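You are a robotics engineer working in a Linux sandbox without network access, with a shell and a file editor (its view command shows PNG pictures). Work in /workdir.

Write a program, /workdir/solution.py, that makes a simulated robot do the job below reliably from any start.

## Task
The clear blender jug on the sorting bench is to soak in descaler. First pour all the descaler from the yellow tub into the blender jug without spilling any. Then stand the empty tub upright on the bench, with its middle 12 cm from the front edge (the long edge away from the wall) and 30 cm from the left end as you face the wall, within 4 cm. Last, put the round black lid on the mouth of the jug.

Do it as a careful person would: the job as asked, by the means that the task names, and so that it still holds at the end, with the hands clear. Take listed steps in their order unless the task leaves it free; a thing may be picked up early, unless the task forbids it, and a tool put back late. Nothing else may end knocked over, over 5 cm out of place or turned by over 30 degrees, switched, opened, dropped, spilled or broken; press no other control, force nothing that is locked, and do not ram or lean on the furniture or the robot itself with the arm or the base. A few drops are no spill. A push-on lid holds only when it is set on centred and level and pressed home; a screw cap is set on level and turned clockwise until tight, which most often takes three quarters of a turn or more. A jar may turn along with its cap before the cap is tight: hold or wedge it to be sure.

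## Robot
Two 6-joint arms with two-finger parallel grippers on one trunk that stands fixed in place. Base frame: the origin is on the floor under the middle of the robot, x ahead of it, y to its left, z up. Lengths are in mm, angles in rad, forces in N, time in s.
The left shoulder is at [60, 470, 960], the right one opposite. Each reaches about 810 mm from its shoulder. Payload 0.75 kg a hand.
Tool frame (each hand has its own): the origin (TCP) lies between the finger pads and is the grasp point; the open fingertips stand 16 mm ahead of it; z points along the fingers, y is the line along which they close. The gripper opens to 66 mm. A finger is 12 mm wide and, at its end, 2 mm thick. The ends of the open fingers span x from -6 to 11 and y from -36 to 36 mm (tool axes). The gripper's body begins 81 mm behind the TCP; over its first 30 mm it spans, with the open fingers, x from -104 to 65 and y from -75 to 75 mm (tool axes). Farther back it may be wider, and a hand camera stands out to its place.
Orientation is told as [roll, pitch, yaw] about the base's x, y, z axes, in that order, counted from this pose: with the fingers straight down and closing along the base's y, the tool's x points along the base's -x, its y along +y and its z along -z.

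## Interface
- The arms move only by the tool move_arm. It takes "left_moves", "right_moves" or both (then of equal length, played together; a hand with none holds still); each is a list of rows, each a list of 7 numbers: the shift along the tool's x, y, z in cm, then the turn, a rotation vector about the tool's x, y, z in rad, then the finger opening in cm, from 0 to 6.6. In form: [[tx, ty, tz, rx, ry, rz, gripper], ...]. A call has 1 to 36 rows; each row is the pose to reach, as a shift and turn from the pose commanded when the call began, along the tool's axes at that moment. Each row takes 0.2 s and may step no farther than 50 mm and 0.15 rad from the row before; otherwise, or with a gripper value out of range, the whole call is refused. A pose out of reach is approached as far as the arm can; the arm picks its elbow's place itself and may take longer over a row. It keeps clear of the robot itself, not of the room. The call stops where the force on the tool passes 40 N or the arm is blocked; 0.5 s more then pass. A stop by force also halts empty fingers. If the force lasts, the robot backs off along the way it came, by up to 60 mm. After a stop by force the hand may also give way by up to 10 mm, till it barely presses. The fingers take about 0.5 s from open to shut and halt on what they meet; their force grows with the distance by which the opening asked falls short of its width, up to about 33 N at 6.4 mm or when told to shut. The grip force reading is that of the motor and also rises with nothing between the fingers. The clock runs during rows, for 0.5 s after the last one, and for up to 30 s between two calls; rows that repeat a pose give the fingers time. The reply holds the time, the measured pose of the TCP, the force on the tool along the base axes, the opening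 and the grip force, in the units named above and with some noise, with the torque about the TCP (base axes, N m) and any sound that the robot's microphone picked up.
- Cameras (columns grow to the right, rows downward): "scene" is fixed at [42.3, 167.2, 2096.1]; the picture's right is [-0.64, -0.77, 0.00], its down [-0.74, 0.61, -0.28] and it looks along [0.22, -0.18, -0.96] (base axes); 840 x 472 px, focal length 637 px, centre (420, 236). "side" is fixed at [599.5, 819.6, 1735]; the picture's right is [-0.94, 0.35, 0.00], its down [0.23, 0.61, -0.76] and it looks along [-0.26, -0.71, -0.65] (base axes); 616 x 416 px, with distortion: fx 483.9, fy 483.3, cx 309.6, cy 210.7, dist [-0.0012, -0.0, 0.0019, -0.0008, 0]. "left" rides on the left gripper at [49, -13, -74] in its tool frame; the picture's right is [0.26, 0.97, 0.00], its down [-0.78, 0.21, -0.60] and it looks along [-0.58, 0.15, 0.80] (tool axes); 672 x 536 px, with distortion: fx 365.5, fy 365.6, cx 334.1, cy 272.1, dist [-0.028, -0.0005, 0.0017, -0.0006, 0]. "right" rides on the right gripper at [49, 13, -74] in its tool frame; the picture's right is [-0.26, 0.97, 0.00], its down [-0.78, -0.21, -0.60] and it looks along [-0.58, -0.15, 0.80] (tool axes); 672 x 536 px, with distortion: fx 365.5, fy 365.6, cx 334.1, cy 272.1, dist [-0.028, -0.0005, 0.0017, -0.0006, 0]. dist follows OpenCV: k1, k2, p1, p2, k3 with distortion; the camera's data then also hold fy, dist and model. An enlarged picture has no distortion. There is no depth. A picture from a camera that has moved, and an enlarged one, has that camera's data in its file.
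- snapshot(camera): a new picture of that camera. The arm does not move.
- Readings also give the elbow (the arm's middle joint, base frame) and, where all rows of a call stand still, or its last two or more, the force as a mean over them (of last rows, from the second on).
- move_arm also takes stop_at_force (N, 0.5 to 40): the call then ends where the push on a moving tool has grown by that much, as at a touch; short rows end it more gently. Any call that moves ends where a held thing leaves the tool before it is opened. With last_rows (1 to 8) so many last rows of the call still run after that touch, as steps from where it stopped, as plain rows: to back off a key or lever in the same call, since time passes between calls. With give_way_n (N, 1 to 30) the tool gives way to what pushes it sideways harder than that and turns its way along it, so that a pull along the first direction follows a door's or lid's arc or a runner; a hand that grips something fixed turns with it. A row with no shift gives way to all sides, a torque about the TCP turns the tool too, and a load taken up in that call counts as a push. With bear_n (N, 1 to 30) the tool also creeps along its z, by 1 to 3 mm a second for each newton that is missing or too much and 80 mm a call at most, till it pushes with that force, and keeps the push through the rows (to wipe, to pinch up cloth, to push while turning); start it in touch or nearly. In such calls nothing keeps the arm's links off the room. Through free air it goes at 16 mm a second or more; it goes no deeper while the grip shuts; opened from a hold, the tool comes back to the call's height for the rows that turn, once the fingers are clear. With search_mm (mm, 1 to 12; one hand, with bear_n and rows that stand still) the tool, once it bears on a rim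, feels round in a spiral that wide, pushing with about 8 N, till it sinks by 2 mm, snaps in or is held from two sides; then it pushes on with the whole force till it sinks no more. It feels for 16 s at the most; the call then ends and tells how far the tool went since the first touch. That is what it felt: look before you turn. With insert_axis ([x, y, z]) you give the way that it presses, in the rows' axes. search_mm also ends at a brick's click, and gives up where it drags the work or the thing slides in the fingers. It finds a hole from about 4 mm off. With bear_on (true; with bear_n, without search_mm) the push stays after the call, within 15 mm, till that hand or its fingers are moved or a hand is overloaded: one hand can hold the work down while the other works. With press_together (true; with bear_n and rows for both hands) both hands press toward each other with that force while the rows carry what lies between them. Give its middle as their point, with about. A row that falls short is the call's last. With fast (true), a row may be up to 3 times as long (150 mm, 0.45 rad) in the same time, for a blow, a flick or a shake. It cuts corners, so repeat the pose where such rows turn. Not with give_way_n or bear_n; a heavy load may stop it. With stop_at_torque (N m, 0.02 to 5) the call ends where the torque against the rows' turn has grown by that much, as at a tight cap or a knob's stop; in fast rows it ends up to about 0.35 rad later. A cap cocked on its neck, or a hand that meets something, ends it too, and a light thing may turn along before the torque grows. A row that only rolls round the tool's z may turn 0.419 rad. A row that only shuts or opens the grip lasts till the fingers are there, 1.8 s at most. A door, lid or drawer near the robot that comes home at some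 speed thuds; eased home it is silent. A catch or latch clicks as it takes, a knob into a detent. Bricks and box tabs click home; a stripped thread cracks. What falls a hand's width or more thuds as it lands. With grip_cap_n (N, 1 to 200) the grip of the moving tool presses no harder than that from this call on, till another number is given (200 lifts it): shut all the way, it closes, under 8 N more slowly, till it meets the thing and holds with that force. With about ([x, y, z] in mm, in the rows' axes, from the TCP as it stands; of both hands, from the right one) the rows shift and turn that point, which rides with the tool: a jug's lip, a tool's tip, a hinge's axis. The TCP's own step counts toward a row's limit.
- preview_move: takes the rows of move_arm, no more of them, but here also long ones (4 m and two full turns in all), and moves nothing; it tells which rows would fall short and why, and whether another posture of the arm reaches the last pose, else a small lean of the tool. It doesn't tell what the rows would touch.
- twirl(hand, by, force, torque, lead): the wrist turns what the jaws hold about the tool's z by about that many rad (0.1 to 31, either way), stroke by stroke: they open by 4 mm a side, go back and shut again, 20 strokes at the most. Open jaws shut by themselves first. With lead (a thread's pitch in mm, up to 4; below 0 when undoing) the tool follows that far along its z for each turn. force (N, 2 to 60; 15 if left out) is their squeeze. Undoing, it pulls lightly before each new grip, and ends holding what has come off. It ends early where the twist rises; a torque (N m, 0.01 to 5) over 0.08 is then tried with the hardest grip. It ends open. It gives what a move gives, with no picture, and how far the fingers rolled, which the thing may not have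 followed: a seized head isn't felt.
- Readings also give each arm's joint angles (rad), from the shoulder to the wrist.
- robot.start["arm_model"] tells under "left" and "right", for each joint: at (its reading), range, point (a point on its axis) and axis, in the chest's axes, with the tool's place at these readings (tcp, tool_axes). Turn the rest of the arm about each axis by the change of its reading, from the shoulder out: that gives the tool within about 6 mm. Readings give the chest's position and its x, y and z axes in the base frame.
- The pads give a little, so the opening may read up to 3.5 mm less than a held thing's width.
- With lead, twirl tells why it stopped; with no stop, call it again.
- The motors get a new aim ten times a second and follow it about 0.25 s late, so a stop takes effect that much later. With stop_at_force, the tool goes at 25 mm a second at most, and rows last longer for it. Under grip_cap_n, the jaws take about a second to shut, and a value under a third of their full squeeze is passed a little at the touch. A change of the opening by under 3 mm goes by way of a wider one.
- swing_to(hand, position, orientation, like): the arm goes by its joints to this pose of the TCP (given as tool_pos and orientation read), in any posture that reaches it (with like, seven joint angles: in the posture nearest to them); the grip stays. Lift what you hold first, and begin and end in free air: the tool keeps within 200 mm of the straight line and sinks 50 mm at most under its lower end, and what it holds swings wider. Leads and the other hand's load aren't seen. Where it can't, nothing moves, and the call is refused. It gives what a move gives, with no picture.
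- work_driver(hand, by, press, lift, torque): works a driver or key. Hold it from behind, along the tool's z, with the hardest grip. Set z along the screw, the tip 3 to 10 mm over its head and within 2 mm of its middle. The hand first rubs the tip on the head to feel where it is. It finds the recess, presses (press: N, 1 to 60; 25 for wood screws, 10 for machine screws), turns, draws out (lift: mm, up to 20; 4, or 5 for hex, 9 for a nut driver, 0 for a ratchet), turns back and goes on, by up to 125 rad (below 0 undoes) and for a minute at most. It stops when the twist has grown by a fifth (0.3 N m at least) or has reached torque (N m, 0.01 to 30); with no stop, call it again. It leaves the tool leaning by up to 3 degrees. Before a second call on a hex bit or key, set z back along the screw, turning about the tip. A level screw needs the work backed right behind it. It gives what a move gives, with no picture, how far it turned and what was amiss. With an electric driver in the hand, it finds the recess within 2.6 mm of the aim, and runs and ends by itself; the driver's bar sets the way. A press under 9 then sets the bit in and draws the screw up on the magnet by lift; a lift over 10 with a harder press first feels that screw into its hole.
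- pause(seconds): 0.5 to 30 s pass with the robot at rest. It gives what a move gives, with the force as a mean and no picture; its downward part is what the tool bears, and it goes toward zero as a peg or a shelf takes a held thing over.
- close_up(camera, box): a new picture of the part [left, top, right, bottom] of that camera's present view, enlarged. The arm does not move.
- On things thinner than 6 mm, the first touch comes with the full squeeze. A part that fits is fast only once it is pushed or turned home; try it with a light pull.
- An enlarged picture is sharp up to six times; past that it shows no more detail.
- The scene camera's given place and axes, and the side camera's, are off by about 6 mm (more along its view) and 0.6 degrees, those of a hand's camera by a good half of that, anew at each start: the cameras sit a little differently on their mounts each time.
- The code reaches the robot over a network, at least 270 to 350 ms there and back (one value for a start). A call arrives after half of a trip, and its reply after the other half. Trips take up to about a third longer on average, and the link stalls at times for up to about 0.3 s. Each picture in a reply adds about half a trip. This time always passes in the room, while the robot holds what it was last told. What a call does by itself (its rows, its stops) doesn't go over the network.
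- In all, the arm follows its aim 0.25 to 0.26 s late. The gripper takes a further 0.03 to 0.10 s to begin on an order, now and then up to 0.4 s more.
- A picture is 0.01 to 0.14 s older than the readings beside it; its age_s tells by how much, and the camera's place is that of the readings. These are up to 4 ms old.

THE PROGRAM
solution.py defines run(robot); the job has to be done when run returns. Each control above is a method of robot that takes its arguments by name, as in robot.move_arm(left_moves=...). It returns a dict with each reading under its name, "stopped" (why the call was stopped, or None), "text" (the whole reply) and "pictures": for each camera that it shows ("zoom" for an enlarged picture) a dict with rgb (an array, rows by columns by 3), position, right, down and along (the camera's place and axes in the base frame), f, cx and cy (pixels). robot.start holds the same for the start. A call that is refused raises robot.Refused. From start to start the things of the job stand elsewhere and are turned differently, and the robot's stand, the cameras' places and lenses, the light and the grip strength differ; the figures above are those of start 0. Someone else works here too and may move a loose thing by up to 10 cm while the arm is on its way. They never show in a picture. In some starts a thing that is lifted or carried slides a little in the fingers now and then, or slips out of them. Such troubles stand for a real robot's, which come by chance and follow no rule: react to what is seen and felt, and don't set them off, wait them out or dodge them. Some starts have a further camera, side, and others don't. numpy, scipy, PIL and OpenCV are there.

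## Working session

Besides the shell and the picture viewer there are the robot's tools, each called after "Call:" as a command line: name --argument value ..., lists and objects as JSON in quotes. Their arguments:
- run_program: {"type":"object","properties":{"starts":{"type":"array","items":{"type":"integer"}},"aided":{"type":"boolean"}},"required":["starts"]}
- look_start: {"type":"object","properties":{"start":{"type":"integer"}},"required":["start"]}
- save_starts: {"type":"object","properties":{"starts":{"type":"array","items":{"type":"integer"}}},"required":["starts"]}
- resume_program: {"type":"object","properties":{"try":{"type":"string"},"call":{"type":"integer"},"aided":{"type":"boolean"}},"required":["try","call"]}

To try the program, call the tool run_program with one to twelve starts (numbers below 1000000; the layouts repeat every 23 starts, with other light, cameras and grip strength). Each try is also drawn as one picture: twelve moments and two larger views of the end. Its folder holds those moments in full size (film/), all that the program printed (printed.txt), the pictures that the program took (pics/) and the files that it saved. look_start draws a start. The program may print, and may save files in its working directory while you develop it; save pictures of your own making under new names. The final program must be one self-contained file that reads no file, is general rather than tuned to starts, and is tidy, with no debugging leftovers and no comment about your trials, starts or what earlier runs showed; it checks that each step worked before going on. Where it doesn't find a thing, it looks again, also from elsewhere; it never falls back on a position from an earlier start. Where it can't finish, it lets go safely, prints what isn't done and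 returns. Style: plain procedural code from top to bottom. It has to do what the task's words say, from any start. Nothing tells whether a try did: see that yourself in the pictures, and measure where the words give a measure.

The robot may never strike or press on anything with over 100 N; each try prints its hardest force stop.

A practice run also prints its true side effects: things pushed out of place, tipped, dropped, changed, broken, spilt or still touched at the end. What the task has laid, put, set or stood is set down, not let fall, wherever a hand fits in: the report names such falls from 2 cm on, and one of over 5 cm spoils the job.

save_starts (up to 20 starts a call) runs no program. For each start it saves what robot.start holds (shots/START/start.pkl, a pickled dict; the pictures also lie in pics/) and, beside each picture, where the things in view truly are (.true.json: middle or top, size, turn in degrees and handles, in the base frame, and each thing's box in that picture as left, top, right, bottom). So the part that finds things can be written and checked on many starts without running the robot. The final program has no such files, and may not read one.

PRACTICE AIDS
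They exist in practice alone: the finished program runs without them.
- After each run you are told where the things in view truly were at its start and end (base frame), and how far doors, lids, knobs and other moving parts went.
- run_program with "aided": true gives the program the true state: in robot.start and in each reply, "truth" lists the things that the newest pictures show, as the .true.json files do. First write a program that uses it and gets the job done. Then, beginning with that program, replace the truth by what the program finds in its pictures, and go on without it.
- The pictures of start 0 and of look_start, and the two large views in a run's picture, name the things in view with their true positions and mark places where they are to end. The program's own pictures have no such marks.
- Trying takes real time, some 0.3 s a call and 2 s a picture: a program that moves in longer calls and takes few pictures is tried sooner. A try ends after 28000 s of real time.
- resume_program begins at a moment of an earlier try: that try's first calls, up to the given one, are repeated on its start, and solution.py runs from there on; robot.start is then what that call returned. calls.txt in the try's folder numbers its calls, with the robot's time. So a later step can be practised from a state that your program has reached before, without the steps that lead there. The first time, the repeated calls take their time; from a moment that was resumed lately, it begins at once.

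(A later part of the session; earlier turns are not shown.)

```bash
cd /workdir && cat src/c_plan.py src/d_move.py
```

```text
# ---------------------------------------------------------------- keeping clear of things

def box_gap(points, pose, low, high):
    """How far the points are outside a box that is given in a pose's frame."""
    beyond = np.abs((points - pose[0]) @ pose[1] - np.add(low, high) / 2) - np.subtract(high, low) / 2
    return np.linalg.norm(np.maximum(beyond, 0), axis=-1) + np.minimum(beyond.max(-1), 0)


def cylinder_gap(points, pose, radius, height):
    d = points - pose[0]
    out, over = np.hypot(d[..., 0], d[..., 1]) - radius, d[..., 2] - height
    return np.hypot(np.maximum(out, 0), np.maximum(over, 0)) + np.minimum(np.maximum(out, over), 0)


def room_gap(points, world, ignore=()):
    """How far the points are from the nearest thing in the room."""
    bench = world['bench']
    boxes = [('robot', ORIGIN, (-300, -610, 700), (180, 610, 833)), ('robot', ORIGIN, (-300, -220, 833), (0, 220, 1700)),
             ('bench', bench, np.r_[-BENCH_HALF, -800], np.r_[BENCH_HALF, 0]),
             ('wall', bench, (BENCH_HALF[0], -600, -800), (BENCH_HALF[0] + 200, 600, 2000)), ('wall', bench, *BOARD_BOX),
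             ('jug', world['jug'], (55, -10, 70), (120, 10, 192))]
    boxes += [('scale', world['scale'], *box) for box in SCALE_BOXES]
    boxes += [('tub', world['tub'], *TUB_BOX)] if 'tub' in world else []
    cylinders = [('jug', JUG_RADIUS, JUG_HEIGHT), ('lid', LID_RADIUS, LID_HEIGHT - 12), ('lid', KNOB_RADIUS, LID_HEIGHT)]
    gaps = [box_gap(points, *box) for name, *box in boxes if name not in ignore]
    gaps += [cylinder_gap(points, world[name], *size) for name, *size in cylinders if name in world and name not in ignore]
    return np.min(gaps, 0)


def clearance(hand, q, tool_balls, world, ignore=()):
    """The least gap between an arm at the joint angles q and the room or the other arm."""
    centres, radii = arm_balls(hand, q, tool_balls)
    other, other_radii = world[HANDS[hand == 'left']]
    square = (centres ** 2).sum(-1)[..., None] - 2 * centres @ other.T + (other ** 2).sum(-1)
    to_other = (np.sqrt(np.maximum(square, 0)) - other_radii - 25).min(-1)
    return (np.minimum(room_gap(centres, world, ignore), to_other) - radii).min(-1)


def load_balls(name, hold):
    """Balls that make up the tub or the lid, in the frame of the tool that holds it in the pose hold."""
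    if name == 'tub':
        radius = 12
        edge = ring(*(TUB_HALF - 10), 0, 22)[0]
        centres = np.concatenate([edge + z * UP for z in (10, 40, 70)])
    else:
        radius = 13
        centres = ring(*[LID_RADIUS - 12] * 3, 20)[0] + 13 * UP
    return np.c_[place(hold, centres), np.full(len(centres), radius)]


def ease(hand, poses, tool_balls, world, ignore=()):
    """Joint angles for tool poses, and how comfortable each is: 1 is roomy, under 0 cannot be done."""
    q, slack = solve(hand, poses)
    rating = np.minimum(slack / .3, 1)
    able = rating > 0
    if able.any():
        rating[able] = np.minimum(rating[able], clearance(hand, q[able], tool_balls, world, ignore) / 40)
    return q, rating


def laden_balls(hand, name, grip):
    return np.r_[hand_balls(hand, WIDTH[name]), load_balls(name, inverse(grip))]


def bent_paths(hand, start, goal, bends, hold):
    """Tool poses along the line between two sets of joint angles, bent by a shift and a yaw at three points."""
    t = np.linspace(0, 1, 41)[:, None]
    p, R = forward(hand, start + t * (goal - start))[0]
    if hold is not None:
        tilts = tilt_of(R @ hold[1])
        R = levelling(R @ hold[1], np.maximum(tilts[0] * (1 - 2 * t[:, 0]), tilts[-1] * (2 * t[:, 0] - 1))) @ R
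    bend = np.c_[7 * t * (1 - t) ** 5, 16 * t ** 2 * (1 - t) ** 2, 7 * t ** 5 * (1 - t)] * [2, 1, 2] @ bends
    return p + bend[..., :3], turn(2, bend[..., 3] / 300) @ R


def route(hand, start, goal, tool_balls, world, ignore=(), hold=None):
    """Tool poses from the joint angles start to goal, clear of the room, or None. A held thing is kept level."""
    ends = np.array([start, goal])
    end_gap, end_slack = clearance(hand, ends, tool_balls, world, ignore), solve(hand, forward(hand, ends)[0])[1]
    rng, mean, spread = np.random.default_rng(0), np.zeros((3, 4)), np.full((3, 4), 60.)
    best = np.inf, np.zeros((3, 4)), None
    for attempt in range(14):
        bends = np.r_[[best[1]], rng.normal(mean, spread, (59, 3, 4))]
        p, R = bent_paths(hand, start, goal, bends, hold)
        q, slack = solve(hand, (p, R))
        jumps = np.abs(np.diff(q, axis=1)).max(-1)
        gone = np.c_[np.zeros(len(p)), np.cumsum(np.linalg.norm(np.diff(p, axis=1), axis=-1) + 100 * jumps, 1)]
        wanted = np.minimum(45, np.minimum(end_gap[0] + .1 * gone, end_gap[1] + .1 * (gone[:, -1:] - gone)))
        short = np.maximum(wanted - clearance(hand, q, tool_balls, world, ignore), 0) / (np.maximum(wanted, 0) / 3 + 3)
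        strain = np.maximum(min(.12, end_slack.min()) - slack, 0) / .06
        worst = np.maximum(np.maximum(short, strain).max(1), jumps.max(1) / .35 * (jumps.max(1) > .35))
        cost = gone[:, -1] + 400 * worst + 800 * (short + strain).mean(1)
        order = cost.argsort()
        best = worst[order[0]], bends[order[0]], (p[order[0]], R[order[0]])
        if best[0] < .3 and (attempt > 2 or order[0] == attempt == 0):
            break
        mean, spread = bends[order[:6]].mean(0), .5 * spread + .5 * bends[order[:6]].std(0) + 2
    return best[2] if best[0] < 1 else None


# ---------------------------------------------------------------- choosing grips

def leaning_tool(heading, lean, side):
    """A tool that leans from straight down toward a heading; its fingers close across that heading."""
    return turn(2, heading) @ turn(1, np.pi - lean) @ turn(2, np.pi * side)


def backed_off(tool, by):
    """The tool's pose on its way in to a grip, this far short of it."""
    return shifted(tool, by * unit(.25 * UP - tool[1][..., 2]))


def clears_tub(frame, grip, half, out):
    """Whether the hand stays off the tub on its way in to a grip on the wall at x = out of a frame in the tub."""
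    way_in = compose(inverse(frame), backed_off(grip, np.arange(0, 41, 5.)[:, None]))
    walls = [((-out, y - TUB_WALL / 2, 0), (out, y + TUB_WALL / 2, TUB_HEIGHT)) for y in np.array([-1, 1]) * (half - TUB_WALL / 2)]
    return all((box_gap(place(way_in, balls[:, :3] * [1, 0, 1]), ORIGIN, *wall) - balls[:, 3]).min() > least
               for balls, least in ((palm_balls('left'), 6), (FINGER_BALLS, 4)) for wall in walls)


@cache
def tub_grips():
    """Tool poses in the tub's frame that pinch one wall, as near its middle as the hand's shape allows."""
    grips = []
    for wall in (0, 1):
        frame, (out, half) = (np.zeros(3), turn(2, wall * np.pi / 2)), np.roll(TUB_HALF, wall)
        for lean in np.radians([0, 15, 25, 35, 42, 49, 55]):
            for way, side in ((1, 0), (1, 1), (-1, 0), (-1, 1))[:4 if lean else 2]:
                tries = [compose(frame, (np.array([out - TUB_WALL / 2, way * ahead, TUB_HEIGHT - 12]),
                                         leaning_tool(way * np.pi / 2, lean, side))) for ahead in range(0, 21, 2)]
                grips += [grip for grip in tries if clears_tub(frame, grip, half, out)][:1]
    return grips


def lid_grips():
    """Tool poses in the lid's frame that pinch the knob with the fingertips just over the flange."""
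    grips = []
    for lean in np.radians(np.arange(15, 66, 5)):
        for side in (0, 1):
            R = leaning_tool(0., lean, side)
            tip = R @ [2.5, 0, 10]
            lowest = (R @ [[-6, 11], [0, 0], [16, 16]])[2].min()
            grips.append((np.array([-tip[0], -tip[1], LID_HEIGHT - 10 - lowest]), R))
    return grips


def hands_and_grips(name):
    return [(hand, grip) for hand in HANDS for grip in (tub_grips() if name == 'tub' else lid_grips())]


def turned_about(spots, yaws):
    """Level poses on each of the spots with each of the yaws."""
    return np.repeat(spots, len(yaws), 0), np.tile(turn(2, yaws), (len(spots), 1, 1))


def one_of(poses, index):
    return poses[0][index], poses[1][index]


def grip_ease(hand, name, poses, grip, world):
    """How comfortable it is to come in to a grip, to lift, and to leave, for each of a thing's poses."""
    tool = compose(poses, grip)
    places = [backed_off(tool, by)[0] for by in (0, APPROACH / 2, APPROACH)] + [tool[0] + LIFT * UP]
    q, slack = solve(hand, (np.array(places), tool[1]))
    rating = np.where(np.abs(q - q[0]).max((0, 2)) < 1, np.minimum(slack.min(0) / .3, 1), -1)
    able = rating > .1
    if able.any():
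        balls, support = hand_balls(hand, OPEN[name]), 'jug' if poses[0][0, 2] > BENCH_Z + 100 else 'bench'
        rating[able] = np.min([rating[able], clearance(hand, q[:, able], balls, world, (name, support)).min(0) / 40,
                               clearance(hand, q[0, able], palm_balls(hand), world, (name,)) / 25], 0)
    return rating


def best_way_round(hand, name, grip, world):
    """Of the poses in which a thing looks the same, the one that suits a grip best, as (ease, pose)."""
    spot, R = world[name]
    poses = turned_about([spot], np.arctan2(R[1, 0], R[0, 0]) + (YAWS[::len(YAWS) // 2] if name == 'tub' else YAWS))
    rating = grip_ease(hand, name, poses, grip, world)
    return rating.max(), one_of(poses, rating.argmax())


def standing_room(name, poses, world):
    """How much room a thing has round it in each of the poses: 1 is enough."""
    body = load_balls(name, ORIGIN)
    return np.minimum((room_gap(place(poses, body[:, :3]), world, (name, 'bench')) - body[:, 3]).min(-1) / 20, 1)


def best_rest(hand, name, grip, spots, costs, world):
    """The best pose in which to set a held thing down on one of the spots, as (ease less the spot's cost, pose)."""
    poses = turned_about(spots, YAWS)
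    rating = standing_room(name, poses, world)
    able = rating > .1
    if able.any():
        rating[able] = np.minimum(rating[able], grip_ease(hand, name, one_of(poses, able), grip, world))
    rating = np.where(rating > .1, rating * (1 - np.repeat(costs, len(YAWS))), -1)
    return rating.max(), one_of(poses, rating.argmax())


def rest_on_spot(hand, grip, world):
    """The best pose for the held tub on its spot or a little off it, as (ease, pose)."""
    best = -1, None
    for off in (0, 12, 24):
        spots = place(world['bench'], TUB_SPOT + off * turn(2, np.arange(8 if off else 1) * np.pi / 4)[:, :, 0])
        if best[0] < 1 - off / 40:
            best = max(best, best_rest(hand, 'tub', grip, spots, [off / 40] * len(spots), world), key=lambda rest: rest[0])
    return best


def bench_spots(world):
    return place(world['bench'], np.array([[x, y, 0.] for x in range(-160, 161, 40) for y in range(-260, 221, 40)]))


def seat_of(jug):
    return jug[0] + (JUG_HEIGHT - LID_SKIRT) * UP


def rest_on_jug(hand, grip, world, eye):
    """The best pose for the held lid on the jug, as (ease, pose); the scene camera at eye should see its edge."""
    poses = turned_about([seat_of(world['jug'])], YAWS)
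    rating = grip_ease(hand, 'lid', poses, grip, world)
    edge = ring(*[LID_RADIUS] * 3, 15)[0] + poses[0][0] + 18 * UP
    for k in np.nonzero(rating > .1)[0]:
        balls = arm_balls(hand, solve(hand, compose(one_of(poses, k), grip))[0], hand_balls(hand, WIDTH['lid']))
        rating[k] *= np.interp(hidden(eye, edge, (balls[0], balls[1] + 8)).mean(), [.3, .6, .8], [1, .8, .3])
    return rating.max(), one_of(poses, rating.argmax())


POUR_TILTS, BRINK = np.radians([15, 30, 45, 60, 75, 90, 104]), np.radians(35)


def pour_pose(jug, spout, heading, tilt):
    """The tub tilted toward its direction spout, which faces heading, with that whole corner edge over the mouth."""
    degrees = np.degrees(tilt)
    lip = np.r_[np.sign([np.cos(spout), np.sin(spout)]) * (TUB_HALF - 3), TUB_HEIGHT]
    ahead = np.interp(degrees, [0, 30, 45, 60, 75, 90, 105], [-20, 5, 18, 22, 17, 6, 2])
    over = np.interp(degrees, [0, 30, 45, 60, 75, 90, 105], [104, 89, 75, 58, 41, 25, 22])
    R = turn(2, heading) @ turn(1, tilt) @ turn(2, -spout)
    offset = np.stack(np.broadcast_arrays(ahead * np.cos(heading), ahead * np.sin(heading), JUG_HEIGHT + over), -1)
    return jug[0] + offset - R @ lip, R


def best_pour(hand, grip, world):
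    """The best way to pour with a grip, over a corner away from the fingers: (ease, spout, a heading for each tilt)."""
    pour = -1, None, None
    held_wall = np.sign(grip[1][:2, 1] @ grip[0][:2]) * grip[1][:2, 1]
    for corner in ((1, 1), (-1, 1), (-1, -1), (1, -1)):
        for angle in np.radians([45, 22, 68]) if np.dot(corner, held_wall) < 0 else ():
            spout = np.arctan2(corner[1] * np.sin(angle), corner[0] * np.cos(angle))
            poses = compose(pour_pose(world['jug'], spout, YAWS, POUR_TILTS[:, None]), grip)
            if solve(hand, poses)[1].max(1).min() / .3 < max(pour[0], .1):
                continue
            q, rating = ease(hand, poses, hand_balls(hand, WIDTH['tub']), world, ('tub',))
            best, came_from = rating[0] - .05 * (abs(angle - np.pi / 4) > .1), []
            for k in range(1, len(POUR_TILTS)):
                options = np.array([np.where(np.abs(np.roll(q[k - 1], by, 0) - q[k]).max(1) < .7,
                                             np.minimum(np.roll(best, by), rating[k]) - .02 * abs(by), -1) for by in (-1, 0, 1)])
                best = options.max(0)
                came_from.append(options.argmax(0) - 1)
            path = [best.argmax()]
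            for step in came_from[::-1]:
                path.insert(0, path[0] - step[path[0] % len(YAWS)])
            if best.max() > pour[0]:
                pour = best.max(), spout, YAWS[1] * np.array(path)
    return pour


# A use is (ease, hand, grip, the pose that the thing is first carried to).

def pouring_uses(world):
    uses = []
    for hand, grip in hands_and_grips('tub'):
        rating, spout, headings = best_pour(hand, grip, world)
        if rating > .15:
            rating = min(rating, .35 + .65 * max(rest_on_spot(hand, grip, world)[0], 0))
            uses.append((rating, hand, grip, pour_pose(world['jug'], spout, headings[0], POUR_TILTS[0])))
    return uses


def resting_uses(name, rest):
    """The uses that end in the pose which rest(hand, grip) gives."""
    rests = [(*rest(hand, grip), hand, grip) for hand, grip in hands_and_grips(name)]
    return [(rating, hand, grip, shifted(pose, LIFT * UP)) for rating, pose, hand, grip in rests if rating > .15]


def detour_uses(name, uses, world):
    """The uses that take a thing to a place on the bench where it can be gripped anew for one of the given uses."""
    spots = bench_spots(world)
    poses = turned_about(spots, YAWS)
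    room, later = standing_room(name, poses, world), np.zeros(len(poses[0]))
    for rating, hand, grip, _ in sorted(uses, key=lambda use: -use[0])[:10]:
        able = (room > .5) & (later < rating)
        if able.any():
            later[able] = np.clip(grip_ease(hand, name, one_of(poses, able), grip, world), later[able], rating)
    later = later.reshape(len(spots), 2 if name == 'tub' else len(YAWS), -1)
    later = np.minimum(np.broadcast_to(later.max(1, keepdims=True), later.shape).ravel(), room)
    later -= np.linalg.norm(poses[0] - world[name][0], axis=1) / 2000
    poses, later = one_of(poses, later > .3), later[later > .3]
    firsts = sorted(hands_and_grips(name), key=lambda first: -best_way_round(first[0], name, first[1], world)[0])
    detours = []
    for hand, grip in firsts[:6] if len(later) else ():
        rating = np.minimum(grip_ease(hand, name, poses, grip, world), later)
        detours.append((rating.max(), hand, grip, shifted(one_of(poses, rating.argmax()), LIFT * UP)))
    return detours


def choose(name, uses, world):
    """The use that is best all the way from where the thing is, as (ease, hand, grip, its pose now, its next pose)."""
    plans = []
    for rating, hand, grip, goal in uses:
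        first, pose = best_way_round(hand, name, grip, world)
        if min(first, rating) > .15:
            plans.append((.7 * min(first, rating) + .15 * (first + rating), hand, grip, pose, goal))
    for plan in sorted(plans, key=lambda plan: -plan[0])[:12]:
        _, hand, grip, pose, goal = plan
        ends = [solve(hand, compose(end, grip))[0] for end in (shifted(pose, LIFT * UP), goal)]
        if route(hand, *ends, laden_balls(hand, name, grip), world, (name,), inverse(grip)):
            return plan
    return None

# ---------------------------------------------------------------- moving

def tool_pose(state, hand):
    reading = state['reading']
    R = Rotation.from_euler('xyz', reading[hand + '_orientation']).as_matrix() * [-1, 1, -1]
    return np.array(reading[hand + '_tool_pos']), R


def joints(state, hand):
    return solve(hand, tool_pose(state, hand))[0]


def take_in(state, reading):
    state['reading'] = reading
    for hand in HANDS:
        state['world'][hand] = arm_balls(hand, joints(state, hand), hand_balls(hand, reading[hand + '_gripper_width']))


def play(state, hand, poses):
    """One call that takes the tool through the poses, counted from where it is read to be."""
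    p, R = compose(inverse(tool_pose(state, hand)), poses)
    rows = np.c_[p / 10, Rotation.from_matrix(R).as_rotvec(), np.full(len(p), state['opening'][hand] / 10)]
    try:
        take_in(state, state['robot'].move_arm(**{hand + '_moves': rows.tolist()}))
    except state['robot'].Refused as refusal:
        raise Trouble(f'a move was refused: {refusal}')
    if state['reading']['stopped']:
        raise Trouble(f"the {hand} arm stopped: {state['reading']['stopped']}")


def nudge(state, hand, by, rows=1):
    p, R = tool_pose(state, hand)
    play(state, hand, (p + np.outer(np.arange(1, rows + 1) / rows, by), np.array([R] * rows)))


def follow(state, hand, path, stride):
    """Move along a path of tool poses by at most stride a row, easing in and out of every call."""
    turns = Rotation.from_matrix(path[1])
    steps = np.maximum(np.linalg.norm(np.diff(path[0], axis=0), axis=1), 280 * (turns[:-1].inv() * turns[1:]).magnitude())
    gone = np.r_[0, np.cumsum(steps + 1e-3)]
    calls = int(np.ceil(1.5 * gone[-1] / stride / 36))
    t = np.linspace(0, 1, max(int(np.ceil(1.5 * gone[-1] / stride / calls)), 3) + 1)
    for call in range(calls):
        s = (call + t * t * (3 - 2 * t)) / calls * gone[-1]
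        p = np.stack([np.interp(s, gone, axis) for axis in path[0].T], -1)
        R = Slerp(gone, turns)(np.minimum(s, gone[-1])).as_matrix()
        now = tool_pose(state, hand)
        fading = 1 - t[:, None]
        p, R = p + fading * (now[0] - p[0]), rotation(fading * Rotation.from_matrix(now[1] @ R[0].T).as_rotvec()) @ R
        play(state, hand, (p[1:], R[1:]))


def go_straight(state, hand, goal, stride=12, within=np.inf):
    """Move the tool straight to a pose, and correct until it is read to be within that distance of it."""
    for _ in range(8):
        now = tool_pose(state, hand)
        follow(state, hand, (np.array([now[0], goal[0]]), np.array([now[1], goal[1]])), stride)
        if np.linalg.norm(tool_pose(state, hand)[0] - goal[0]) < within:
            break


def rise(state, hand, by, stride=8):
    """Go straight up. This also takes up the joints' friction, so that the hand does not sag under its next path."""
    goal = shifted(tool_pose(state, hand), by * UP)
    if solve(hand, goal)[1] > 0:
        go_straight(state, hand, goal, stride, within=max(by / 4, 4))


def travel(state, hand, goal):
    """Take an empty hand to a tool pose by a clear route."""
    path = route(hand, joints(state, hand), solve(hand, goal)[0], hand_balls(hand, OPEN['lid']), state['world'])
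    if path is None:
        raise Trouble(f'the {hand} arm finds no clear route')
    follow(state, hand, path, 32)
    go_straight(state, hand, goal, within=10)


def back_off(state, hand):
    """Draw an open hand back from the thing between its fingers, as far as the arm comfortably goes."""
    rise(state, hand, 8)
    ways = backed_off(tool_pose(state, hand), np.arange(10, APPROACH + 1, 10)[:, None])
    reach = np.cumprod(solve(hand, ways)[1] > 0).sum()
    if reach:
        go_straight(state, hand, (ways[0][reach - 1], ways[1]))


def go_home(state):
    for hand in HANDS:
        if np.abs(joints(state, hand) - HOME).max() > .15:
            travel(state, hand, forward(hand, HOME)[0])


def lower(state, hand, most):
    """Go down in short steps, by at most this much, until the hand stops following; tells whether it did."""
    heights, started = [tool_pose(state, hand)[0][2]], False
    while heights[0] - heights[-1] < most:
        nudge(state, hand, -2.5 * UP)
        heights.append(tool_pose(state, hand)[0][2])
        if len(heights) > 3:
            if heights[-4] - heights[-1] < 3.5 and (started or len(heights) > 14):
                return True
            started = started or heights[-4] - heights[-1] > 5
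    return False
```

```bash
cd /workdir && cat src/e_look.py src/f_job.py
```

```text
# ---------------------------------------------------------------- looking

def scene_eye(state):
    return state['scene']['position'] + state['scene_shift']


def scene_picture(state):
    return dict(state['robot'].snapshot(camera='scene')['pictures']['scene'], position=scene_eye(state))


def zoom_on(state, point, radius):
    """An enlarged picture from the scene camera of what lies within radius of a point."""
    scene = dict(state['scene'], position=scene_eye(state))
    size = np.array(scene['rgb'].shape[1::-1])
    half = size * min(radius * scene['f'] / np.linalg.norm(point - scene['position']) / size[1], .5)
    middle = np.clip(project(scene, point), half, size - half)
    reply = state['robot'].close_up(camera='scene', box=np.r_[middle - half, middle + half].tolist())
    return dict(reply['pictures']['zoom'], position=scene['position'])


def hand_picture(state, hand):
    return state['robot'].snapshot(camera=hand)['pictures'][hand]


def arms_in_the_way(state, margin=15):
    centres, radii = (np.concatenate(parts) for parts in zip(*(state['world'][hand] for hand in HANDS)))
    return centres, radii + margin


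def with_load(balls, name, pose):
    """The balls, and one more round the tub or the lid in a pose."""
    height, radius = (TUB_HEIGHT, 90) if name == 'tub' else (LID_HEIGHT, 80)
    return np.r_[balls[0], [pose[0] + height / 2 * pose[1][:, 2]]], np.r_[balls[1], radius]


def close_look(state, name, pose, shift, lean=EXACT):
    """The pose in which the scene camera shows the tub or the lid near the given one, or None."""
    pic = zoom_on(state, pose[0] + 30 * pose[1][:, 2], 125)
    return match(pic, name, pose, arms_in_the_way(state), shift, (lean, lean, .06 if name == 'tub' else EXACT))


def look_at_jug(state, jug, balls, shift):
    """The pose in which the scene camera shows the jug's cone or rim near the given one, or None."""
    pic = zoom_on(state, jug[0] + 130 * UP, 140)
    cone = match(pic, 'cone', jug, balls, (shift, shift, EXACT))
    if share_in_view(pic['position'], 'rim', cone or jug, balls) < .4:
        return cone
    return match(pic, 'rim', cone or jug, balls, (3, 3, EXACT)) or cone


def views(state):
    """Pictures of the bench: twice from the scene camera, then from each hand, held high over it."""
    for _ in range(2):
        yield scene_picture(state)
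    for hand, side in zip(HANDS, (1, -1)):
        home = forward(hand, HOME)[0]
        go_straight(state, hand, (np.array([260., side * 230, 1230]), turn(2, -side * .7) @ home[1]), 25)
        pic = hand_picture(state, hand)
        go_straight(state, hand, home, 25)
        yield pic


def search(state, pic, found):
    """Add what a picture shows to the things found so far."""
    balls, level = arms_in_the_way(state), (15, 15, EXACT)
    if 'tub' not in found and (tub := find_tub(pic)):
        found['tub'] = close_look(state, 'tub', tub, level) or tub
    if 'tub' not in found and 'bench' not in found:
        return
    wood = wood_tone(pic, found.get('tub', found.get('bench'))[0])
    if 'bench' not in found and (bench := find_bench(pic, wood)):
        found['bench'] = bench
    if 'bench' not in found:
        return
    if 'jug' not in found and (jug := find_jug(pic, found['bench'], balls)) and (jug := look_at_jug(state, jug, balls, 15)):
        found['jug'] = on_bench(jug[0], handle_yaw(pic, jug))
    if 'lid' not in found and (lid := find_lid(pic, found['bench'], wood, balls)):
        found['lid'] = close_look(state, 'lid', lid, level) or lid
    things = [found[name] for name in ('tub', 'jug', 'lid') if name in found]
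    if 'scale' not in found and (scale := find_scale(pic, found['bench'], wood, balls, things)):
        found['scale'] = scale


def survey(state, names):
    """Find the named things anew, with the arms out of the way."""
    go_home(state)
    found = {name: pose for name, pose in state['world'].items() if name in THINGS and name not in names}
    for pic in views(state):
        search(state, pic, found)
        if len(found) == len(THINGS):
            state['world'].update(found)
            return
    raise Trouble('cannot find the ' + ' and the '.join(name for name in THINGS if name not in found))


def sight(state, hand, name, pose, shift, lean):
    """The pose in which a hand's camera shows the tub or the lid near the given one, or None."""
    fingers = finger_balls(state['reading'][hand + '_gripper_width'])
    balls = place(tool_pose(state, hand), fingers[:, :3]), fingers[:, 3] + 2
    return match(hand_picture(state, hand), name, pose, balls, shift, (lean, lean, lean if name == 'tub' else EXACT))


# ---------------------------------------------------------------- picking up, carrying and setting down

def held_grip(state):
    """The tool's pose, as it is read, in the frame of the held thing."""
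    held = state['held']
    return inverse(compose((np.zeros(3), held['bias']), held['seen']))


def held_pose(state):
    return compose(tool_pose(state, state['held']['hand']), inverse(held_grip(state)))


def gripping(state, hand, name):
    low, high = (1, 8) if name == 'tub' else (42, 56)
    return low < state['reading'][hand + '_gripper_width'] < high


def set_fingers(state, hand, opening):
    state['opening'][hand] = opening
    nudge(state, hand, np.zeros(3), 4)


def check_hold(state):
    """Make sure that the thing is still in the hand, and note how far it has slid between the fingers."""
    held = state['held']
    hand, name = held['hand'], held['name']
    if not gripping(state, hand, name):
        raise Trouble(f'the {name} has slipped from the fingers')
    pic, (p, R) = hand_picture(state, hand), tool_pose(state, hand)
    pic = dict(pic, position=(pic['position'] - p) @ R, **{axis: pic[axis] @ R for axis in ('right', 'down', 'along')})
    fingers = finger_balls(WIDTH[name])
    for shift, lean in ((2, .03), (7, .12)):
        seen = match(pic, name, held['seen'], (fingers[:, :3], fingers[:, 3] + 2), (shift, .5, shift), (.01, lean, .01))
        if seen:
            held['seen'] = seen
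            return
    print('NO HOLD FIT')


def align_scene(state, shift):
    """Shift all that the scene camera tells so that it agrees with the arm about the held thing; tells whether it could."""
    pose, name = held_pose(state), state['held']['name']
    seen = close_look(state, name, pose, (shift, shift, 1), .04)
    if seen:
        middle = np.array([[0, 0, TUB_HEIGHT / 2 if name == 'tub' else LID_HEIGHT / 2]])
        by = (place(pose, middle) - place(seen, middle))[0] * (1 - UP)
        state['scene_shift'] = state['scene_shift'] + by
        state['world'].update({thing: shifted(state['world'][thing], by) for thing in THINGS})
    return seen is not None


def pick_up(state, name, hand, grip, pose):
    """Grip a thing that stands in a pose, guided by the hand's camera, and lift it."""
    state['opening'][hand] = OPEN[name]
    travel(state, hand, backed_off(compose(pose, grip), APPROACH))
    if share_in_view(scene_eye(state), name, pose, arms_in_the_way(state)) > .4:
        there = close_look(state, name, pose, (5, 5, EXACT))
        if there is None or np.linalg.norm(there[0] - pose[0]) > 10:
            raise Trouble(f'the {name} is no longer where it was')
    seen = sight(state, hand, name, pose, 15, .06)
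    for short in (55, 25):
        if seen:
            go_straight(state, hand, backed_off(compose(seen, grip), short), within=5)
            seen = sight(state, hand, name, seen, 3, .02)
        if not seen:
            raise Trouble(f'the {hand} camera does not show the {name} where it should be')
    go_straight(state, hand, backed_off(compose(seen, grip), 6), 8, within=4)
    seen = sight(state, hand, name, seen, 2, .015) or seen
    go_straight(state, hand, compose(seen, grip), 8, within=2.5)
    set_fingers(state, hand, 0.)
    seen = sight(state, hand, name, seen, 3, .02) or seen
    tool = tool_pose(state, hand)
    state['held'] = {'hand': hand, 'name': name, 'seen': compose(inverse(tool), seen),
                     'bias': tool[1].T @ levelling(seen[1]) @ tool[1]}
    if not gripping(state, hand, name):
        raise Trouble(f'the fingers missed the {name}')
    rise(state, hand, LIFT)
    check_hold(state)
    align_scene(state, 12)


def carry(state, goal):
    """Take the held thing to a pose by a clear route, keeping it level."""
    hand, name, grip = state['held']['hand'], state['held']['name'], held_grip(state)
    rise(state, hand, 6)
    q, slack = solve(hand, compose(goal, grip))
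    path = slack > 0 and route(hand, joints(state, hand), q, laden_balls(hand, name, grip), state['world'], (name,), inverse(grip))
    if not path:
        raise Trouble(f'there is no clear route for the {name}')
    follow(state, hand, path, 18)
    check_hold(state)


def bring(state, goal, stride=10, within=np.inf):
    """Take the held thing straight to a pose."""
    go_straight(state, state['held']['hand'], compose(goal, held_grip(state)), stride, within)


def let_go(state):
    hand, name = state['held']['hand'], state['held']['name']
    if gripping(state, hand, name):
        state['world'][name] = held_pose(state)
    state['held'] = None
    set_fingers(state, hand, OPEN[name])
    back_off(state, hand)


def put_down(state, rest):
    """Stand the held thing on the bench in the pose rest."""
    carry(state, shifted(rest, LIFT * UP))
    bring(state, shifted(rest, 18 * UP), within=4)
    if not lower(state, state['held']['hand'], 40):
        raise Trouble(f"the {state['held']['name']} does not come to rest on the bench")
    let_go(state)


def take(state, name, find_uses):
    """Pick a thing up with a grip that suits its use, after shifting it on the bench if it stands badly for that."""
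    world = state['world']
    uses = find_uses()
    plan = choose(name, uses, world)
    if plan is None or plan[0] < .55:
        detour = choose(name, detour_uses(name, uses, world), world)
        if detour and (plan is None or detour[0] > plan[0] + .2):
            pick_up(state, name, *detour[1:4])
            put_down(state, shifted(detour[4], -LIFT * UP))
            survey(state, LOOSE)
            plan = choose(name, find_uses(), world)
    if plan is None:
        raise Trouble(f'the {name} is out of reach')
    pick_up(state, name, *plan[1:4])


def jug_share(state, balls):
    return np.mean([share_in_view(scene_eye(state), part, state['world']['jug'], balls) for part in ('cone', 'rim')])


def lookout_near(state, goal):
    """A pose for the held thing near goal in which it and the arm hide little of the jug from the scene camera."""
    hand, name, grip = state['held']['hand'], state['held']['name'], held_grip(state)
    offsets = np.concatenate([np.zeros((1, 3))] + [r * turn(2, YAWS[::3])[:, :, 0] for r in (50, 90, 130, 170)])
    poses = goal[0] + offsets, np.array([goal[1]] * len(offsets))
    q, rating = ease(hand, compose(poses, grip), laden_balls(hand, name, grip), state['world'], (name,))
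    merit = np.full(len(q), -1.)
    for k in np.nonzero((rating > .3) & (np.abs(q - q[0]).max(1) < 1))[0]:
        centres, radii = arm_balls(hand, q[k], hand_balls(hand, WIDTH[name]))
        share = jug_share(state, with_load((centres, radii + 15), name, one_of(poses, k)))
        merit[k] = min(share, .8) - np.linalg.norm(offsets[k]) / 800
    return one_of(poses, merit.argmax())


def jug_has_stayed(state):
    """Look at the jug past the held thing and note where it is; tells whether that is about where it was."""
    world, before = state['world'], state['world']['jug']
    balls = with_load(arms_in_the_way(state), state['held']['name'], held_pose(state))
    if jug_share(state, balls) < .25:
        return True
    jug = look_at_jug(state, before, balls, 5)
    if jug is None:
        pic = scene_picture(state)
        jug = find_jug(pic, world['bench'], balls)
        jug = jug and look_at_jug(state, jug, balls, 12)
        if jug is None:
            raise Trouble('the jug is no longer where it was')
        jug = on_bench(jug[0], handle_yaw(pic, jug))
    world['jug'] = jug
    return np.linalg.norm(jug[0] - before[0]) < 12


# ---------------------------------------------------------------- the job

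def tip(state, spout, headings, first, last, stride):
    """Tilt the held tub over the jug from one angle to another."""
    tilts = np.linspace(first, last, 40)
    poses = pour_pose(state['world']['jug'], spout, np.interp(tilts, POUR_TILTS, headings), tilts)
    follow(state, state['held']['hand'], compose(poses, held_grip(state)), stride)


def aim_tub(state):
    """Bring the tub over the jug and tilt it to just short of pouring; gives the spout and headings, or None."""
    rating, spout, headings = best_pour(state['held']['hand'], held_grip(state), state['world'])
    if rating < .05:
        raise Trouble('this grip does not reach the jug')
    carry(state, lookout_near(state, pour_pose(state['world']['jug'], spout, headings[0], POUR_TILTS[0])))
    align_scene(state, 10)
    if not jug_has_stayed(state):
        return None
    bring(state, pour_pose(state['world']['jug'], spout, headings[0], POUR_TILTS[0]), within=6)
    tip(state, spout, headings, POUR_TILTS[0], BRINK, 12)
    check_hold(state)
    align_scene(state, 8)
    if not jug_has_stayed(state):
        return None
    bring(state, pour_pose(state['world']['jug'], spout, np.interp(BRINK, POUR_TILTS, headings), BRINK), within=4)
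    return spout, headings


def pour_descaler(state):
    survey(state, LOOSE)
    take(state, 'tub', lambda: pouring_uses(state['world']))
    aim = aim_tub(state) or aim_tub(state) or aim_tub(state)
    if aim is None:
        raise Trouble('the jug does not stay in place')
    tip(state, *aim, BRINK, POUR_TILTS[-1], 7)
    take_in(state, state['robot'].pause(seconds=4))
    tip(state, *aim, POUR_TILTS[-1], POUR_TILTS[0], 20)
    check_hold(state)


def tub_on_spot(world):
    spot = place(world['bench'], TUB_SPOT[None])[0]
    return np.linalg.norm((world['tub'][0] - spot)[:2]) < 30


def stand_tub(state):
    world = state['world']
    if not state['held']:
        survey(state, ('tub',))
        if tub_on_spot(world):
            return
        take(state, 'tub', lambda: resting_uses('tub', lambda hand, grip: rest_on_spot(hand, grip, world)))
    rating, rest = rest_on_spot(state['held']['hand'], held_grip(state), world)
    if rating < 0:
        raise Trouble('this grip does not reach the spot for the tub')
    put_down(state, rest)
    survey(state, ('tub',))
    if not tub_on_spot(world):
        raise Trouble('the tub stands off its spot')


def aim_lid(state):
    """Bring the lid to hover level over the middle of the jug's mouth; tells whether the jug has stayed meanwhile."""
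    world = state['world']
    rating, (seat, R) = rest_on_jug(state['held']['hand'], held_grip(state), world, scene_eye(state))
    if rating < .05:
        raise Trouble('this grip does not reach the jug')
    carry(state, lookout_near(state, (seat + (LIFT + 5) * UP, R)))
    if not jug_has_stayed(state):
        return False
    bring(state, (seat_of(world['jug']) + (LIFT + 3) * UP, R), within=4)
    check_hold(state)
    for shift, height in ((8, 25), (4, 20), (3, 18), (3, 17)):
        if not align_scene(state, shift):
            raise Trouble('the scene camera does not show the lid over the jug')
        if height < 20 and np.linalg.norm((held_pose(state)[0] - world['jug'][0])[:2]) < 1.5:
            break
        bring(state, (seat_of(world['jug']) + height * UP, R), 6, within=1.5)
    return True


def cover_jug(state):
    world = state['world']
    if world['lid'][0][2] < BENCH_Z + 100:
        survey(state, ('jug', 'lid'))
    take(state, 'lid', lambda: resting_uses('lid', lambda hand, grip: rest_on_jug(hand, grip, world, scene_eye(state))))
    world['lid'] = on_bench(world['lid'][0])
    if not (aim_lid(state) or aim_lid(state) or aim_lid(state)):
        raise Trouble('the jug does not stay in place')
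    if not lower(state, state['held']['hand'], 35):
        raise Trouble('the lid does not come to rest on the jug')
    let_go(state)
    go_home(state)
    seat = seat_of(world['jug'])
    lid = close_look(state, 'lid', (seat, np.eye(3)), (5, 5, EXACT), .05)
    world['lid'] = lid or on_bench(seat)
    if lid is None or np.linalg.norm(lid[0] - seat) > 5 or tilt_of(lid[1]) > .07:
        raise Trouble('the lid does not sit in the mouth of the jug')


def clear_away(state):
    """Stand whatever is held on the bench, open the hands and take them home."""
    held, world = state['held'], state['world']
    if held and gripping(state, held['hand'], held['name']):
        spots = bench_spots(world)
        costs = np.linalg.norm(spots - world[held['name']][0], axis=1) / 1000
        rating, rest = best_rest(held['hand'], held['name'], held_grip(state), spots, costs, world)
        if rating < 0:
            raise Trouble(f"there is no room to set the {held['name']} down")
        put_down(state, rest)
    elif held:
        let_go(state)
    for hand in HANDS:
        if len(world) > len(HANDS) and clearance(hand, joints(state, hand), finger_balls(0), world) < 15:
            back_off(state, hand)
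    go_home(state)


def run(robot):
    state = {'robot': robot, 'world': {}, 'held': None, 'opening': dict.fromkeys(HANDS, OPEN['lid']),
             'scene': robot.start['pictures']['scene'], 'scene_shift': np.zeros(3)}
    take_in(state, robot.start)
    steps = [('pour the descaler into the jug', pour_descaler), ('stand the tub on its spot', stand_tub),
             ('put the lid on the jug', cover_jug), ('leave the tub on its spot', stand_tub)]
    troubles, tidy = 0, True
    while (steps or not tidy) and troubles < 12:
        try:
            if not tidy:
                clear_away(state)
                tidy = True
            if troubles > 7:
                break
            steps[0][1](state)
            steps.pop(0)
        except Trouble as trouble:
            print(f'Trouble: {trouble}.')
            troubles, tidy = troubles + 1, False
    for what, _ in steps:
        print(f'Not done: {what}.')
```

```bash
cd /workdir && cat dev/harness.py dev/dbg.py dev/util.py dev/build.py dev/t10.py dev/t4.py dev/t11.py; ls runs dev
```

```text
"""Runs main.run with a log of what it believes, beside the truth where the run is aided. The truth is never used."""
import sys,time; sys.path.insert(0,'/workdir/dev')
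import numpy as np, cv2, main as M
from PIL import Image
from scipy.spatial.transform import Rotation
np.set_printoptions(precision=1,suppress=True,linewidth=220)
NAMES={'flat cell tub':'tub','blender jug':'jug','blender lid':'lid'}
LOG=open('log.txt','w'); T={}; N=[0,0]; S=[None]; AIM=[None]
def log(*a): print(*a,file=LOG,flush=True)
def rv(R): return np.degrees(Rotation.from_matrix(R).as_rotvec())
class Spy:
    def __init__(s,r): s.r=r; s.start=r.start; s.Refused=r.Refused; s.note(r.start)
    def note(s,rep):
        for t in rep.get('truth') or []:
            if t['name'] in NAMES: T[NAMES[t['name']]]=(N[0],t)
    def __getattr__(s,k):
        def f(**kw):
            N[0]+=1; rep=getattr(s.r,k)(**kw); s.note(rep)
            if k=='move_arm':
                h=[x for x in kw if 'moves' in x][0][:-6]; rows=np.array(kw[h+'_moves'])
                log(f'   #{N[0]} {h} n{len(rows)} t{rep["time_s"]}',np.array(rep[h+'_tool_pos']),'miss',np.array(rep[h+'_tool_pos'])-AIM[0][0][-1],'%.1f'%np.linalg.norm(rv(M.tool_pose({'reading':rep},h)[1]@AIM[0][1][-1].T)),'F',np.array(rep[h+'_wrist_force']),'w',rep[h+'_gripper_width'],rep[h+'_finger_force'],rep['stopped'] or '',*[v for k2,v in rep.items() if 'sound' in k2 or 'hear' in k2])
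            return rep
        return f
def true(name):
    if name not in T or T[name][0]<N[0]-1: return ''
    t=T[name][1]; c=np.array(t['centre'])
    if name=='jug': a=np.radians(t['yaw']); c=c-25*np.array([np.cos(a),np.sin(a),0])
    return f"TRUE {c} yaw {t['yaw']} tilt {t['tilt']}"
def centre(name,pose): return pose[0]+pose[1][:,2]*{'tub':40,'lid':19.5}.get(name,103)
def wrap(name,after=None,before=None):
    f=getattr(M,name)
    def g(*a,**k):
        if before: before(*a,**k)
        r=f(*a,**k)
        if after: after(r,*a,**k)
        return r
    setattr(M,name,g)
def on_fit(r,pic,pose,outline,step,balls,shift,lean):
    name=outline.__name__[:-8]; N[1]+=1
    X,uv,_=M.outline_in_view(pic,r[0],outline,balls)
    im=((pic['rgb']/255.)**.75*255).astype(np.uint8)
    for u in uv[::2]: cv2.circle(im,(int(u[0]*8-4),int(u[1]*8-4)),10,(255,0,0),-1,cv2.LINE_AA,3)
    Image.fromarray(im).save(f'fit{N[0]:03d}_{name}.jpg',quality=85)
    log(f' fit #{N[0]} {name} {"hand" if "dist" in pic else "scene"} q {r[1]:.2f} n {len(X)} d',centre(name,r[0])-centre(name,pose),rv(r[0][1]@pose[1].T),'at',centre(name,r[0]),'tilt %.1f'%np.degrees(M.tilt_of(r[0][1])),true({'cone':'jug','rim':'jug'}.get(name,name)))
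def on_held(tag):
    def f(r,state,*a):
        if state['held']:
            n=state['held']['name']; p=M.held_pose(state)
            log(f'{tag}: held {n}',centre(n,p),'tilt %.1f'%np.degrees(M.tilt_of(p[1])),true(n),'bias',rv(state['held']['bias']),'shift',state['scene_shift'])
    return f
def on_choose(r,name,uses,world):
    log('choose',name,len(uses),None if r is None else (round(float(r[0]),2),r[1],r[2][0],'lean %.0f'%np.degrees(np.pi-M.tilt_of(r[2][1])),'up' if r[2][1][2,0]>0 else 'dn',r[4][0]))
def on_survey(r,state,names):
    for n in M.THINGS: log('survey',n,state['world'][n][0],'yaw %.0f'%rv(state['world'][n][1])[2],true(n))
wrap('play',before=lambda st,h,p: AIM.__setitem__(0,p)); wrap('fit',on_fit); wrap('choose',on_choose); wrap('survey',on_survey)
for n in ('check_hold','align_scene'): wrap(n,on_held(n))
for n in ('pick_up','carry','put_down','lower','let_go','aim_tub','aim_lid','tip','go_home','clear_away','jug_has_stayed','pour_descaler','stand_tub','cover_jug'):
    wrap(n,before=lambda *a,n=n,**k: log(f'== {n} #{N[0]}'))
wrap('lower',lambda r,state,*a: (S[0].snapshot(camera='scene') if 'truth' in S[0].start else 0,on_held(f'lowered {r}')(r,state)))
def run(robot):
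    t=time.time(); S[0]=Spy(robot); M.print=lambda *a: (print(*a),log('PRINT',*a))
    M.run(S[0]); print('real %.0f s, calls %d'%(time.time()-t,N[0]))
import sys; sys.path.insert(0,'/workdir/dev')
from main import *
from util import loadpic,truth
from mont import mont
np.set_printoptions(precision=1,suppress=True,linewidth=200)
NOB=(np.zeros((0,3)),np.zeros(0))
def draw(pic,pose,outline,balls,im=None,col=(255,0,0),gain=.7):
    if im is None: im=((pic['rgb']/255.)**gain*255).astype(np.uint8)
    X,uv,a=outline_in_view(pic,pose,outline,balls)
    for u in uv: cv2.circle(im,(int(u[0]*8-4),int(u[1]*8-4)),8,col,-1,cv2.LINE_AA,3)
    return im
def tool_of(pic,h):
    s=1 if h=='left' else -1
    C=np.array([[.26*s,.97,0],[-.78,.21*s,-.6],[-.58,.15*s,.8]]); u,_,v=np.linalg.svd(C);C=u@v
    R=np.array([pic['right'],pic['down'],pic['along']]).T@C
    return pic['position']-R@[49,-13*s,-74],R
def rv(R): return np.degrees(Rotation.from_matrix(R).as_rotvec())
import json,pickle,numpy as np,cv2
from PIL import Image
def loadpic(path):
    c=json.load(open(path.replace('.png','.json')))
    for k in ('position','right','down','along','dist'):
        if k in c: c[k]=np.array(c[k],float)
    c['rgb']=np.array(Image.open(path).convert('RGB'))
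    return c
def truth(s):
    return {x['name']:x for x in json.load(open(f'/workdir/shots/{s%23}/pics/000_scene.true.json'))['things']}
def proj(c,p):
    d=np.asarray(p,float)-c['position']; z=d@c['along']
    x=(d@c['right'])/z; y=(d@c['down'])/z
    if 'dist' in c:
        k1,k2,p1,p2,k3=c['dist']; r2=x*x+y*y; g=1+k1*r2+k2*r2*r2+k3*r2**3
        x,y=x*g+2*p1*x*y+p2*(r2+2*x*x),y*g+p1*(r2+2*y*y)+2*p2*x*y
    return np.stack([c['cx']+c['f']*x,c['cy']+c.get('fy',c['f'])*y],-1)
def back(c,uv,z):
    uv=np.asarray(uv,float)
    d=c['along']+np.multiply.outer((uv[...,0]-c['cx'])/c['f'],c['right'])+np.multiply.outer((uv[...,1]-c['cy'])/c.get('fy',c['f']),c['down'])
    return c['position']+d*((z-c['position'][2])/d[...,2])[...,None]
def ortho(c,z,x0,x1,y0,y1,res):
    xs=np.arange(x1,x0,-res); ys=np.arange(y1,y0,-res)
    X,Y=np.meshgrid(xs,ys,indexing='ij')
    uv=proj(c,np.stack([X,Y,np.full_like(X,z)],-1)).astype(np.float32)
    return cv2.remap(c['rgb'],uv[...,0]-.5,uv[...,1]-.5,cv2.INTER_CUBIC)
def poly(img,uv,col=(255,0,0),closed=True,s=1):
    cv2.polylines(img,[np.round((np.asarray(uv)*s-.5)*16).astype(np.int32)],closed,col,1,cv2.LINE_AA,4)
def circ(c,r,n=72):
    a=np.linspace(0,2*np.pi,n,endpoint=False)
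    return np.asarray(c,float)+r*np.stack([np.cos(a),np.sin(a),0*a],-1)
def rect(c,a,b,yaw):
    u=np.array([np.cos(yaw),np.sin(yaw),0]);v=np.array([-np.sin(yaw),np.cos(yaw),0])
    return np.array([np.asarray(c,float)+sa*a/2*u+sb*b/2*v for sa,sb in((1,1),(1,-1),(-1,-1),(-1,1))])
import glob
open('/workdir/dev/main.py','w').write(''.join(open(f).read() for f in sorted(glob.glob('/workdir/src/*.py'))).rstrip()+'\n')
from dbg import *
import pickle
from scipy.optimize import least_squares
from PIL import Image
np.set_printoptions(precision=2)
def edges(m,w,eye):
    xt,xb,zt,yt,ax,ay,bx,y0,by=m; X=[];N=[]
    for sd in (-1,1):
        P=np.array([[xt+ax,yt+ay,zt-36],[xt,yt,zt],[xt,y0,zt],[xb,y0,zt],[xb-bx,y0+by,zt-36]]); P[:,1]=sd*(P[:,1]+w)
        mid=np.array([0,sd*(w+5),-15])
        for a,b,n in ((0,1,24),(2,3,6),(3,4,24)):
            pts=P[a]+np.linspace(.08,.92,n)[:,None]*(P[b]-P[a]); nn=unit(np.cross(P[b]-P[a],pts-eye)); nn*=np.sign(((pts-mid)*nn).sum(1))[:,None]
            X.append(pts);N.append(nn)
    return np.concatenate(X),np.concatenate(N)
m=np.array([8,-4,16,2,8,13,13,0,0.])
D=[]
for s in range(40):
    st=pickle.load(open(f'../shots/{s}/start.pkl','rb'))
    for h in HANDS:
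        pic=st['pictures'][h]; p,R=tool_pose({'reading':st},h)
        pic=dict(pic,position=(pic['position']-p)@R,**{a:np.array(pic[a])@R for a in ('right','down','along')})
        D.append([pic,st[h+'_gripper_width']/2,np.zeros(6),s,h])
for it in range(3):
    obs=[]
    for d in D:
        pic,w=d[:2]
        if it<2:
            pose,q=fit(pic,ORIGIN,lambda e:edges(m,w,e),dark_step,NOB,4,.006); d[2]=np.r_[pose[0],np.radians(rv(pose[1]))]
        pose=(d[2][:3],rotation(d[2][3:])); X,N=edges(m,w,pic['position'])
        uv=project(pic,place(pose,X)); ac=unit(project(pic,place(pose,X+.1*N))-uv)
        off=np.arange(-9,9.1,.25); c=sample(smooth(pic),uv[:,None]+off[:,None]*ac[:,None])
        stg=np.nan_to_num(dark_step(c[:,:-16],c[:,16:])); sl=np.nan_to_num(np.linalg.norm(c[:,4:-12]-c[:,12:-4],axis=-1)); e=(np.maximum(stg,0)*sl).argmax(1)
        obs.append((uv+off[8+e][:,None]*ac,ac,stg[np.arange(len(X)),e]>.3))
    def res1(m,ch,d,o):
        X,_=edges(m,d[1],d[0]['position']); r=((project(d[0],place((ch[:3],rotation(ch[3:])),X))-o[0])*o[1]).sum(1)*o[2]
        return np.r_[np.sign(r)*np.sqrt(np.log1p(r*r)),ch[:3]/3,ch[3:]/.005]
    from scipy.sparse import lil_matrix
    n1=len(res1(m,D[0][2],D[0],obs[0])); S=lil_matrix((n1*80,9+480)); S[:,:9]=1
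    for k in range(80): S[k*n1:(k+1)*n1,9+6*k:15+6*k]=1
    r=least_squares(lambda v:np.concatenate([res1(v[:9],v[9+6*k:15+6*k],D[k],obs[k]) for k in range(80)]),np.r_[m,np.concatenate([d[2] for d in D])],jac_sparsity=S,x_scale=np.r_[np.ones(9),np.tile([1,1,1,.01,.01,.01],80)],max_nfev=25)
    m=r.x[:9]; ch=r.x[9:].reshape(80,6)
    for d,c in zip(D,ch): d[2]=c
    print(m,'mean',ch.mean(0),'sd',ch.std(0)*[1,1,1,57,57,57],'rms',r.fun.std())
print(np.abs(ch[:,:3]).max(0)); print(ch[[7,13,3,5],:3])
for k in range(12):
    pic,w,c=D[k+6][:3]; Image.fromarray(draw(pic,(c[:3],rotation(c[3:])),lambda e:edges(m,w,e),NOB)).save(f'../out/f{k}.png')
from dbg import *
import plan,time
def wd(s):
    W=plan.world(truth(s)); w={k:on_bench(W[k][0],W[k][1]) for k in('bench','scale','tub','jug','lid')}
    if s%23==3: w['scale']=compose(w['bench'],(np.array([-137,-170,0.]),np.eye(3)))
    for h in HANDS: w[h]=arm_balls(h,HOME,hand_balls(h,66))
    return w
def show(p):
    if p is None: return 'None'
    rt,h,g,a,b=p
    return f"{rt:.2f} {h} {g[0]} lean {np.degrees(np.pi-tilt_of(g[1])):.0f} {'up' if g[1][2,0]>0 else 'dn'} -> {b[0]}"
if __name__=='__main__':
  for s in range(23):
    w=wd(s);t=time.time();u=pouring_uses(w);p=choose('tub',u,w)
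    print(s,'tub',len(u),show(p),round(time.time()-t,1))
    if p is None or p[0]<.55: print('      detour',show(choose('tub',detour_uses('tub',u,w),w)),round(time.time()-t,1))
    w['tub']=compose(w['bench'],(TUB_SPOT,np.eye(3)));t=time.time()
    eye=loadpic(f'/workdir/shots/{s}/pics/000_scene.png')['position']
    u=resting_uses('lid',lambda h,g:rest_on_jug(h,g,w,eye));p=choose('lid',u,w)
    print(s,'lid',len(u),show(p),round(time.time()-t,1))
    if p is None or p[0]<.55: print('      detour',show(choose('lid',detour_uses('lid',u,w),w)),round(time.time()-t,1))
from t4 import *
for s in map(int,sys.argv[1:]):
    w=wd(s); print('layout',s,'jug',w['jug'][0],'tub',w['tub'][0],'yaw %.0f'%rv(w['tub'][1])[2]); rows=[]
    for h,g in hands_and_grips('tub'):
        r,sp,hd=best_pour(h,g,w)
        if r>.15:
            poses=compose(pour_pose(w['jug'],sp,hd,POUR_TILTS),g); q,sl=solve(h,poses)
            reach=np.linalg.norm(forward(h,q)[2]-SHOULDER[h],axis=1).max()
            rows.append((r,best_way_round(h,'tub',g,w)[0],rest_on_spot(h,g,w)[0],h,g,reach,sp))
    for key in (lambda r:-r[0],lambda r:-min(r[:2])):
      for r in sorted(rows,key=key)[:4]:
        g=r[4]; print('  pour %.2f pick %.2f rest %.2f'%r[:3],r[3],g[0],f"lean {np.degrees(np.pi-tilt_of(g[1])):.0f} {'up' if g[1][2,0]>0 else 'dn'}",g[1][:2,2],'reach %.0f spout %.0f'%(r[5],np.degrees(r[6])))
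      print()
dev:
__pycache__
build.py
dbg.py
exp1.py
exp2.py
exp20.py
exp3.py
exp4.py
exp5.py
fit.py
harness.py
kin.py
main.py
mont.py
o1.py
o2.py
o3.py
o4.py
o5.py
o6.py
o7.py
p1.py
plan.py
summ.py
t1.py
t10.py
t11.py
t2.py
t3.py
t4.py
t5.py
t6.py
t7.py
t8.py
t9.py
util.py

runs:
003_start0
004_start0
005_start0
006_start0
007_start0
008_start0
009_start0
010_start0
011_start1
011_start10
011_start11
011_start12
011_start2
011_start3
011_start4
011_start5
011_start6
011_start7
011_start8
011_start9
012_start0
013_start1
013_start2
013_start3
013_start6
014_start1
014_start2
014_start3
014_start5
014_start6
014_start8
```

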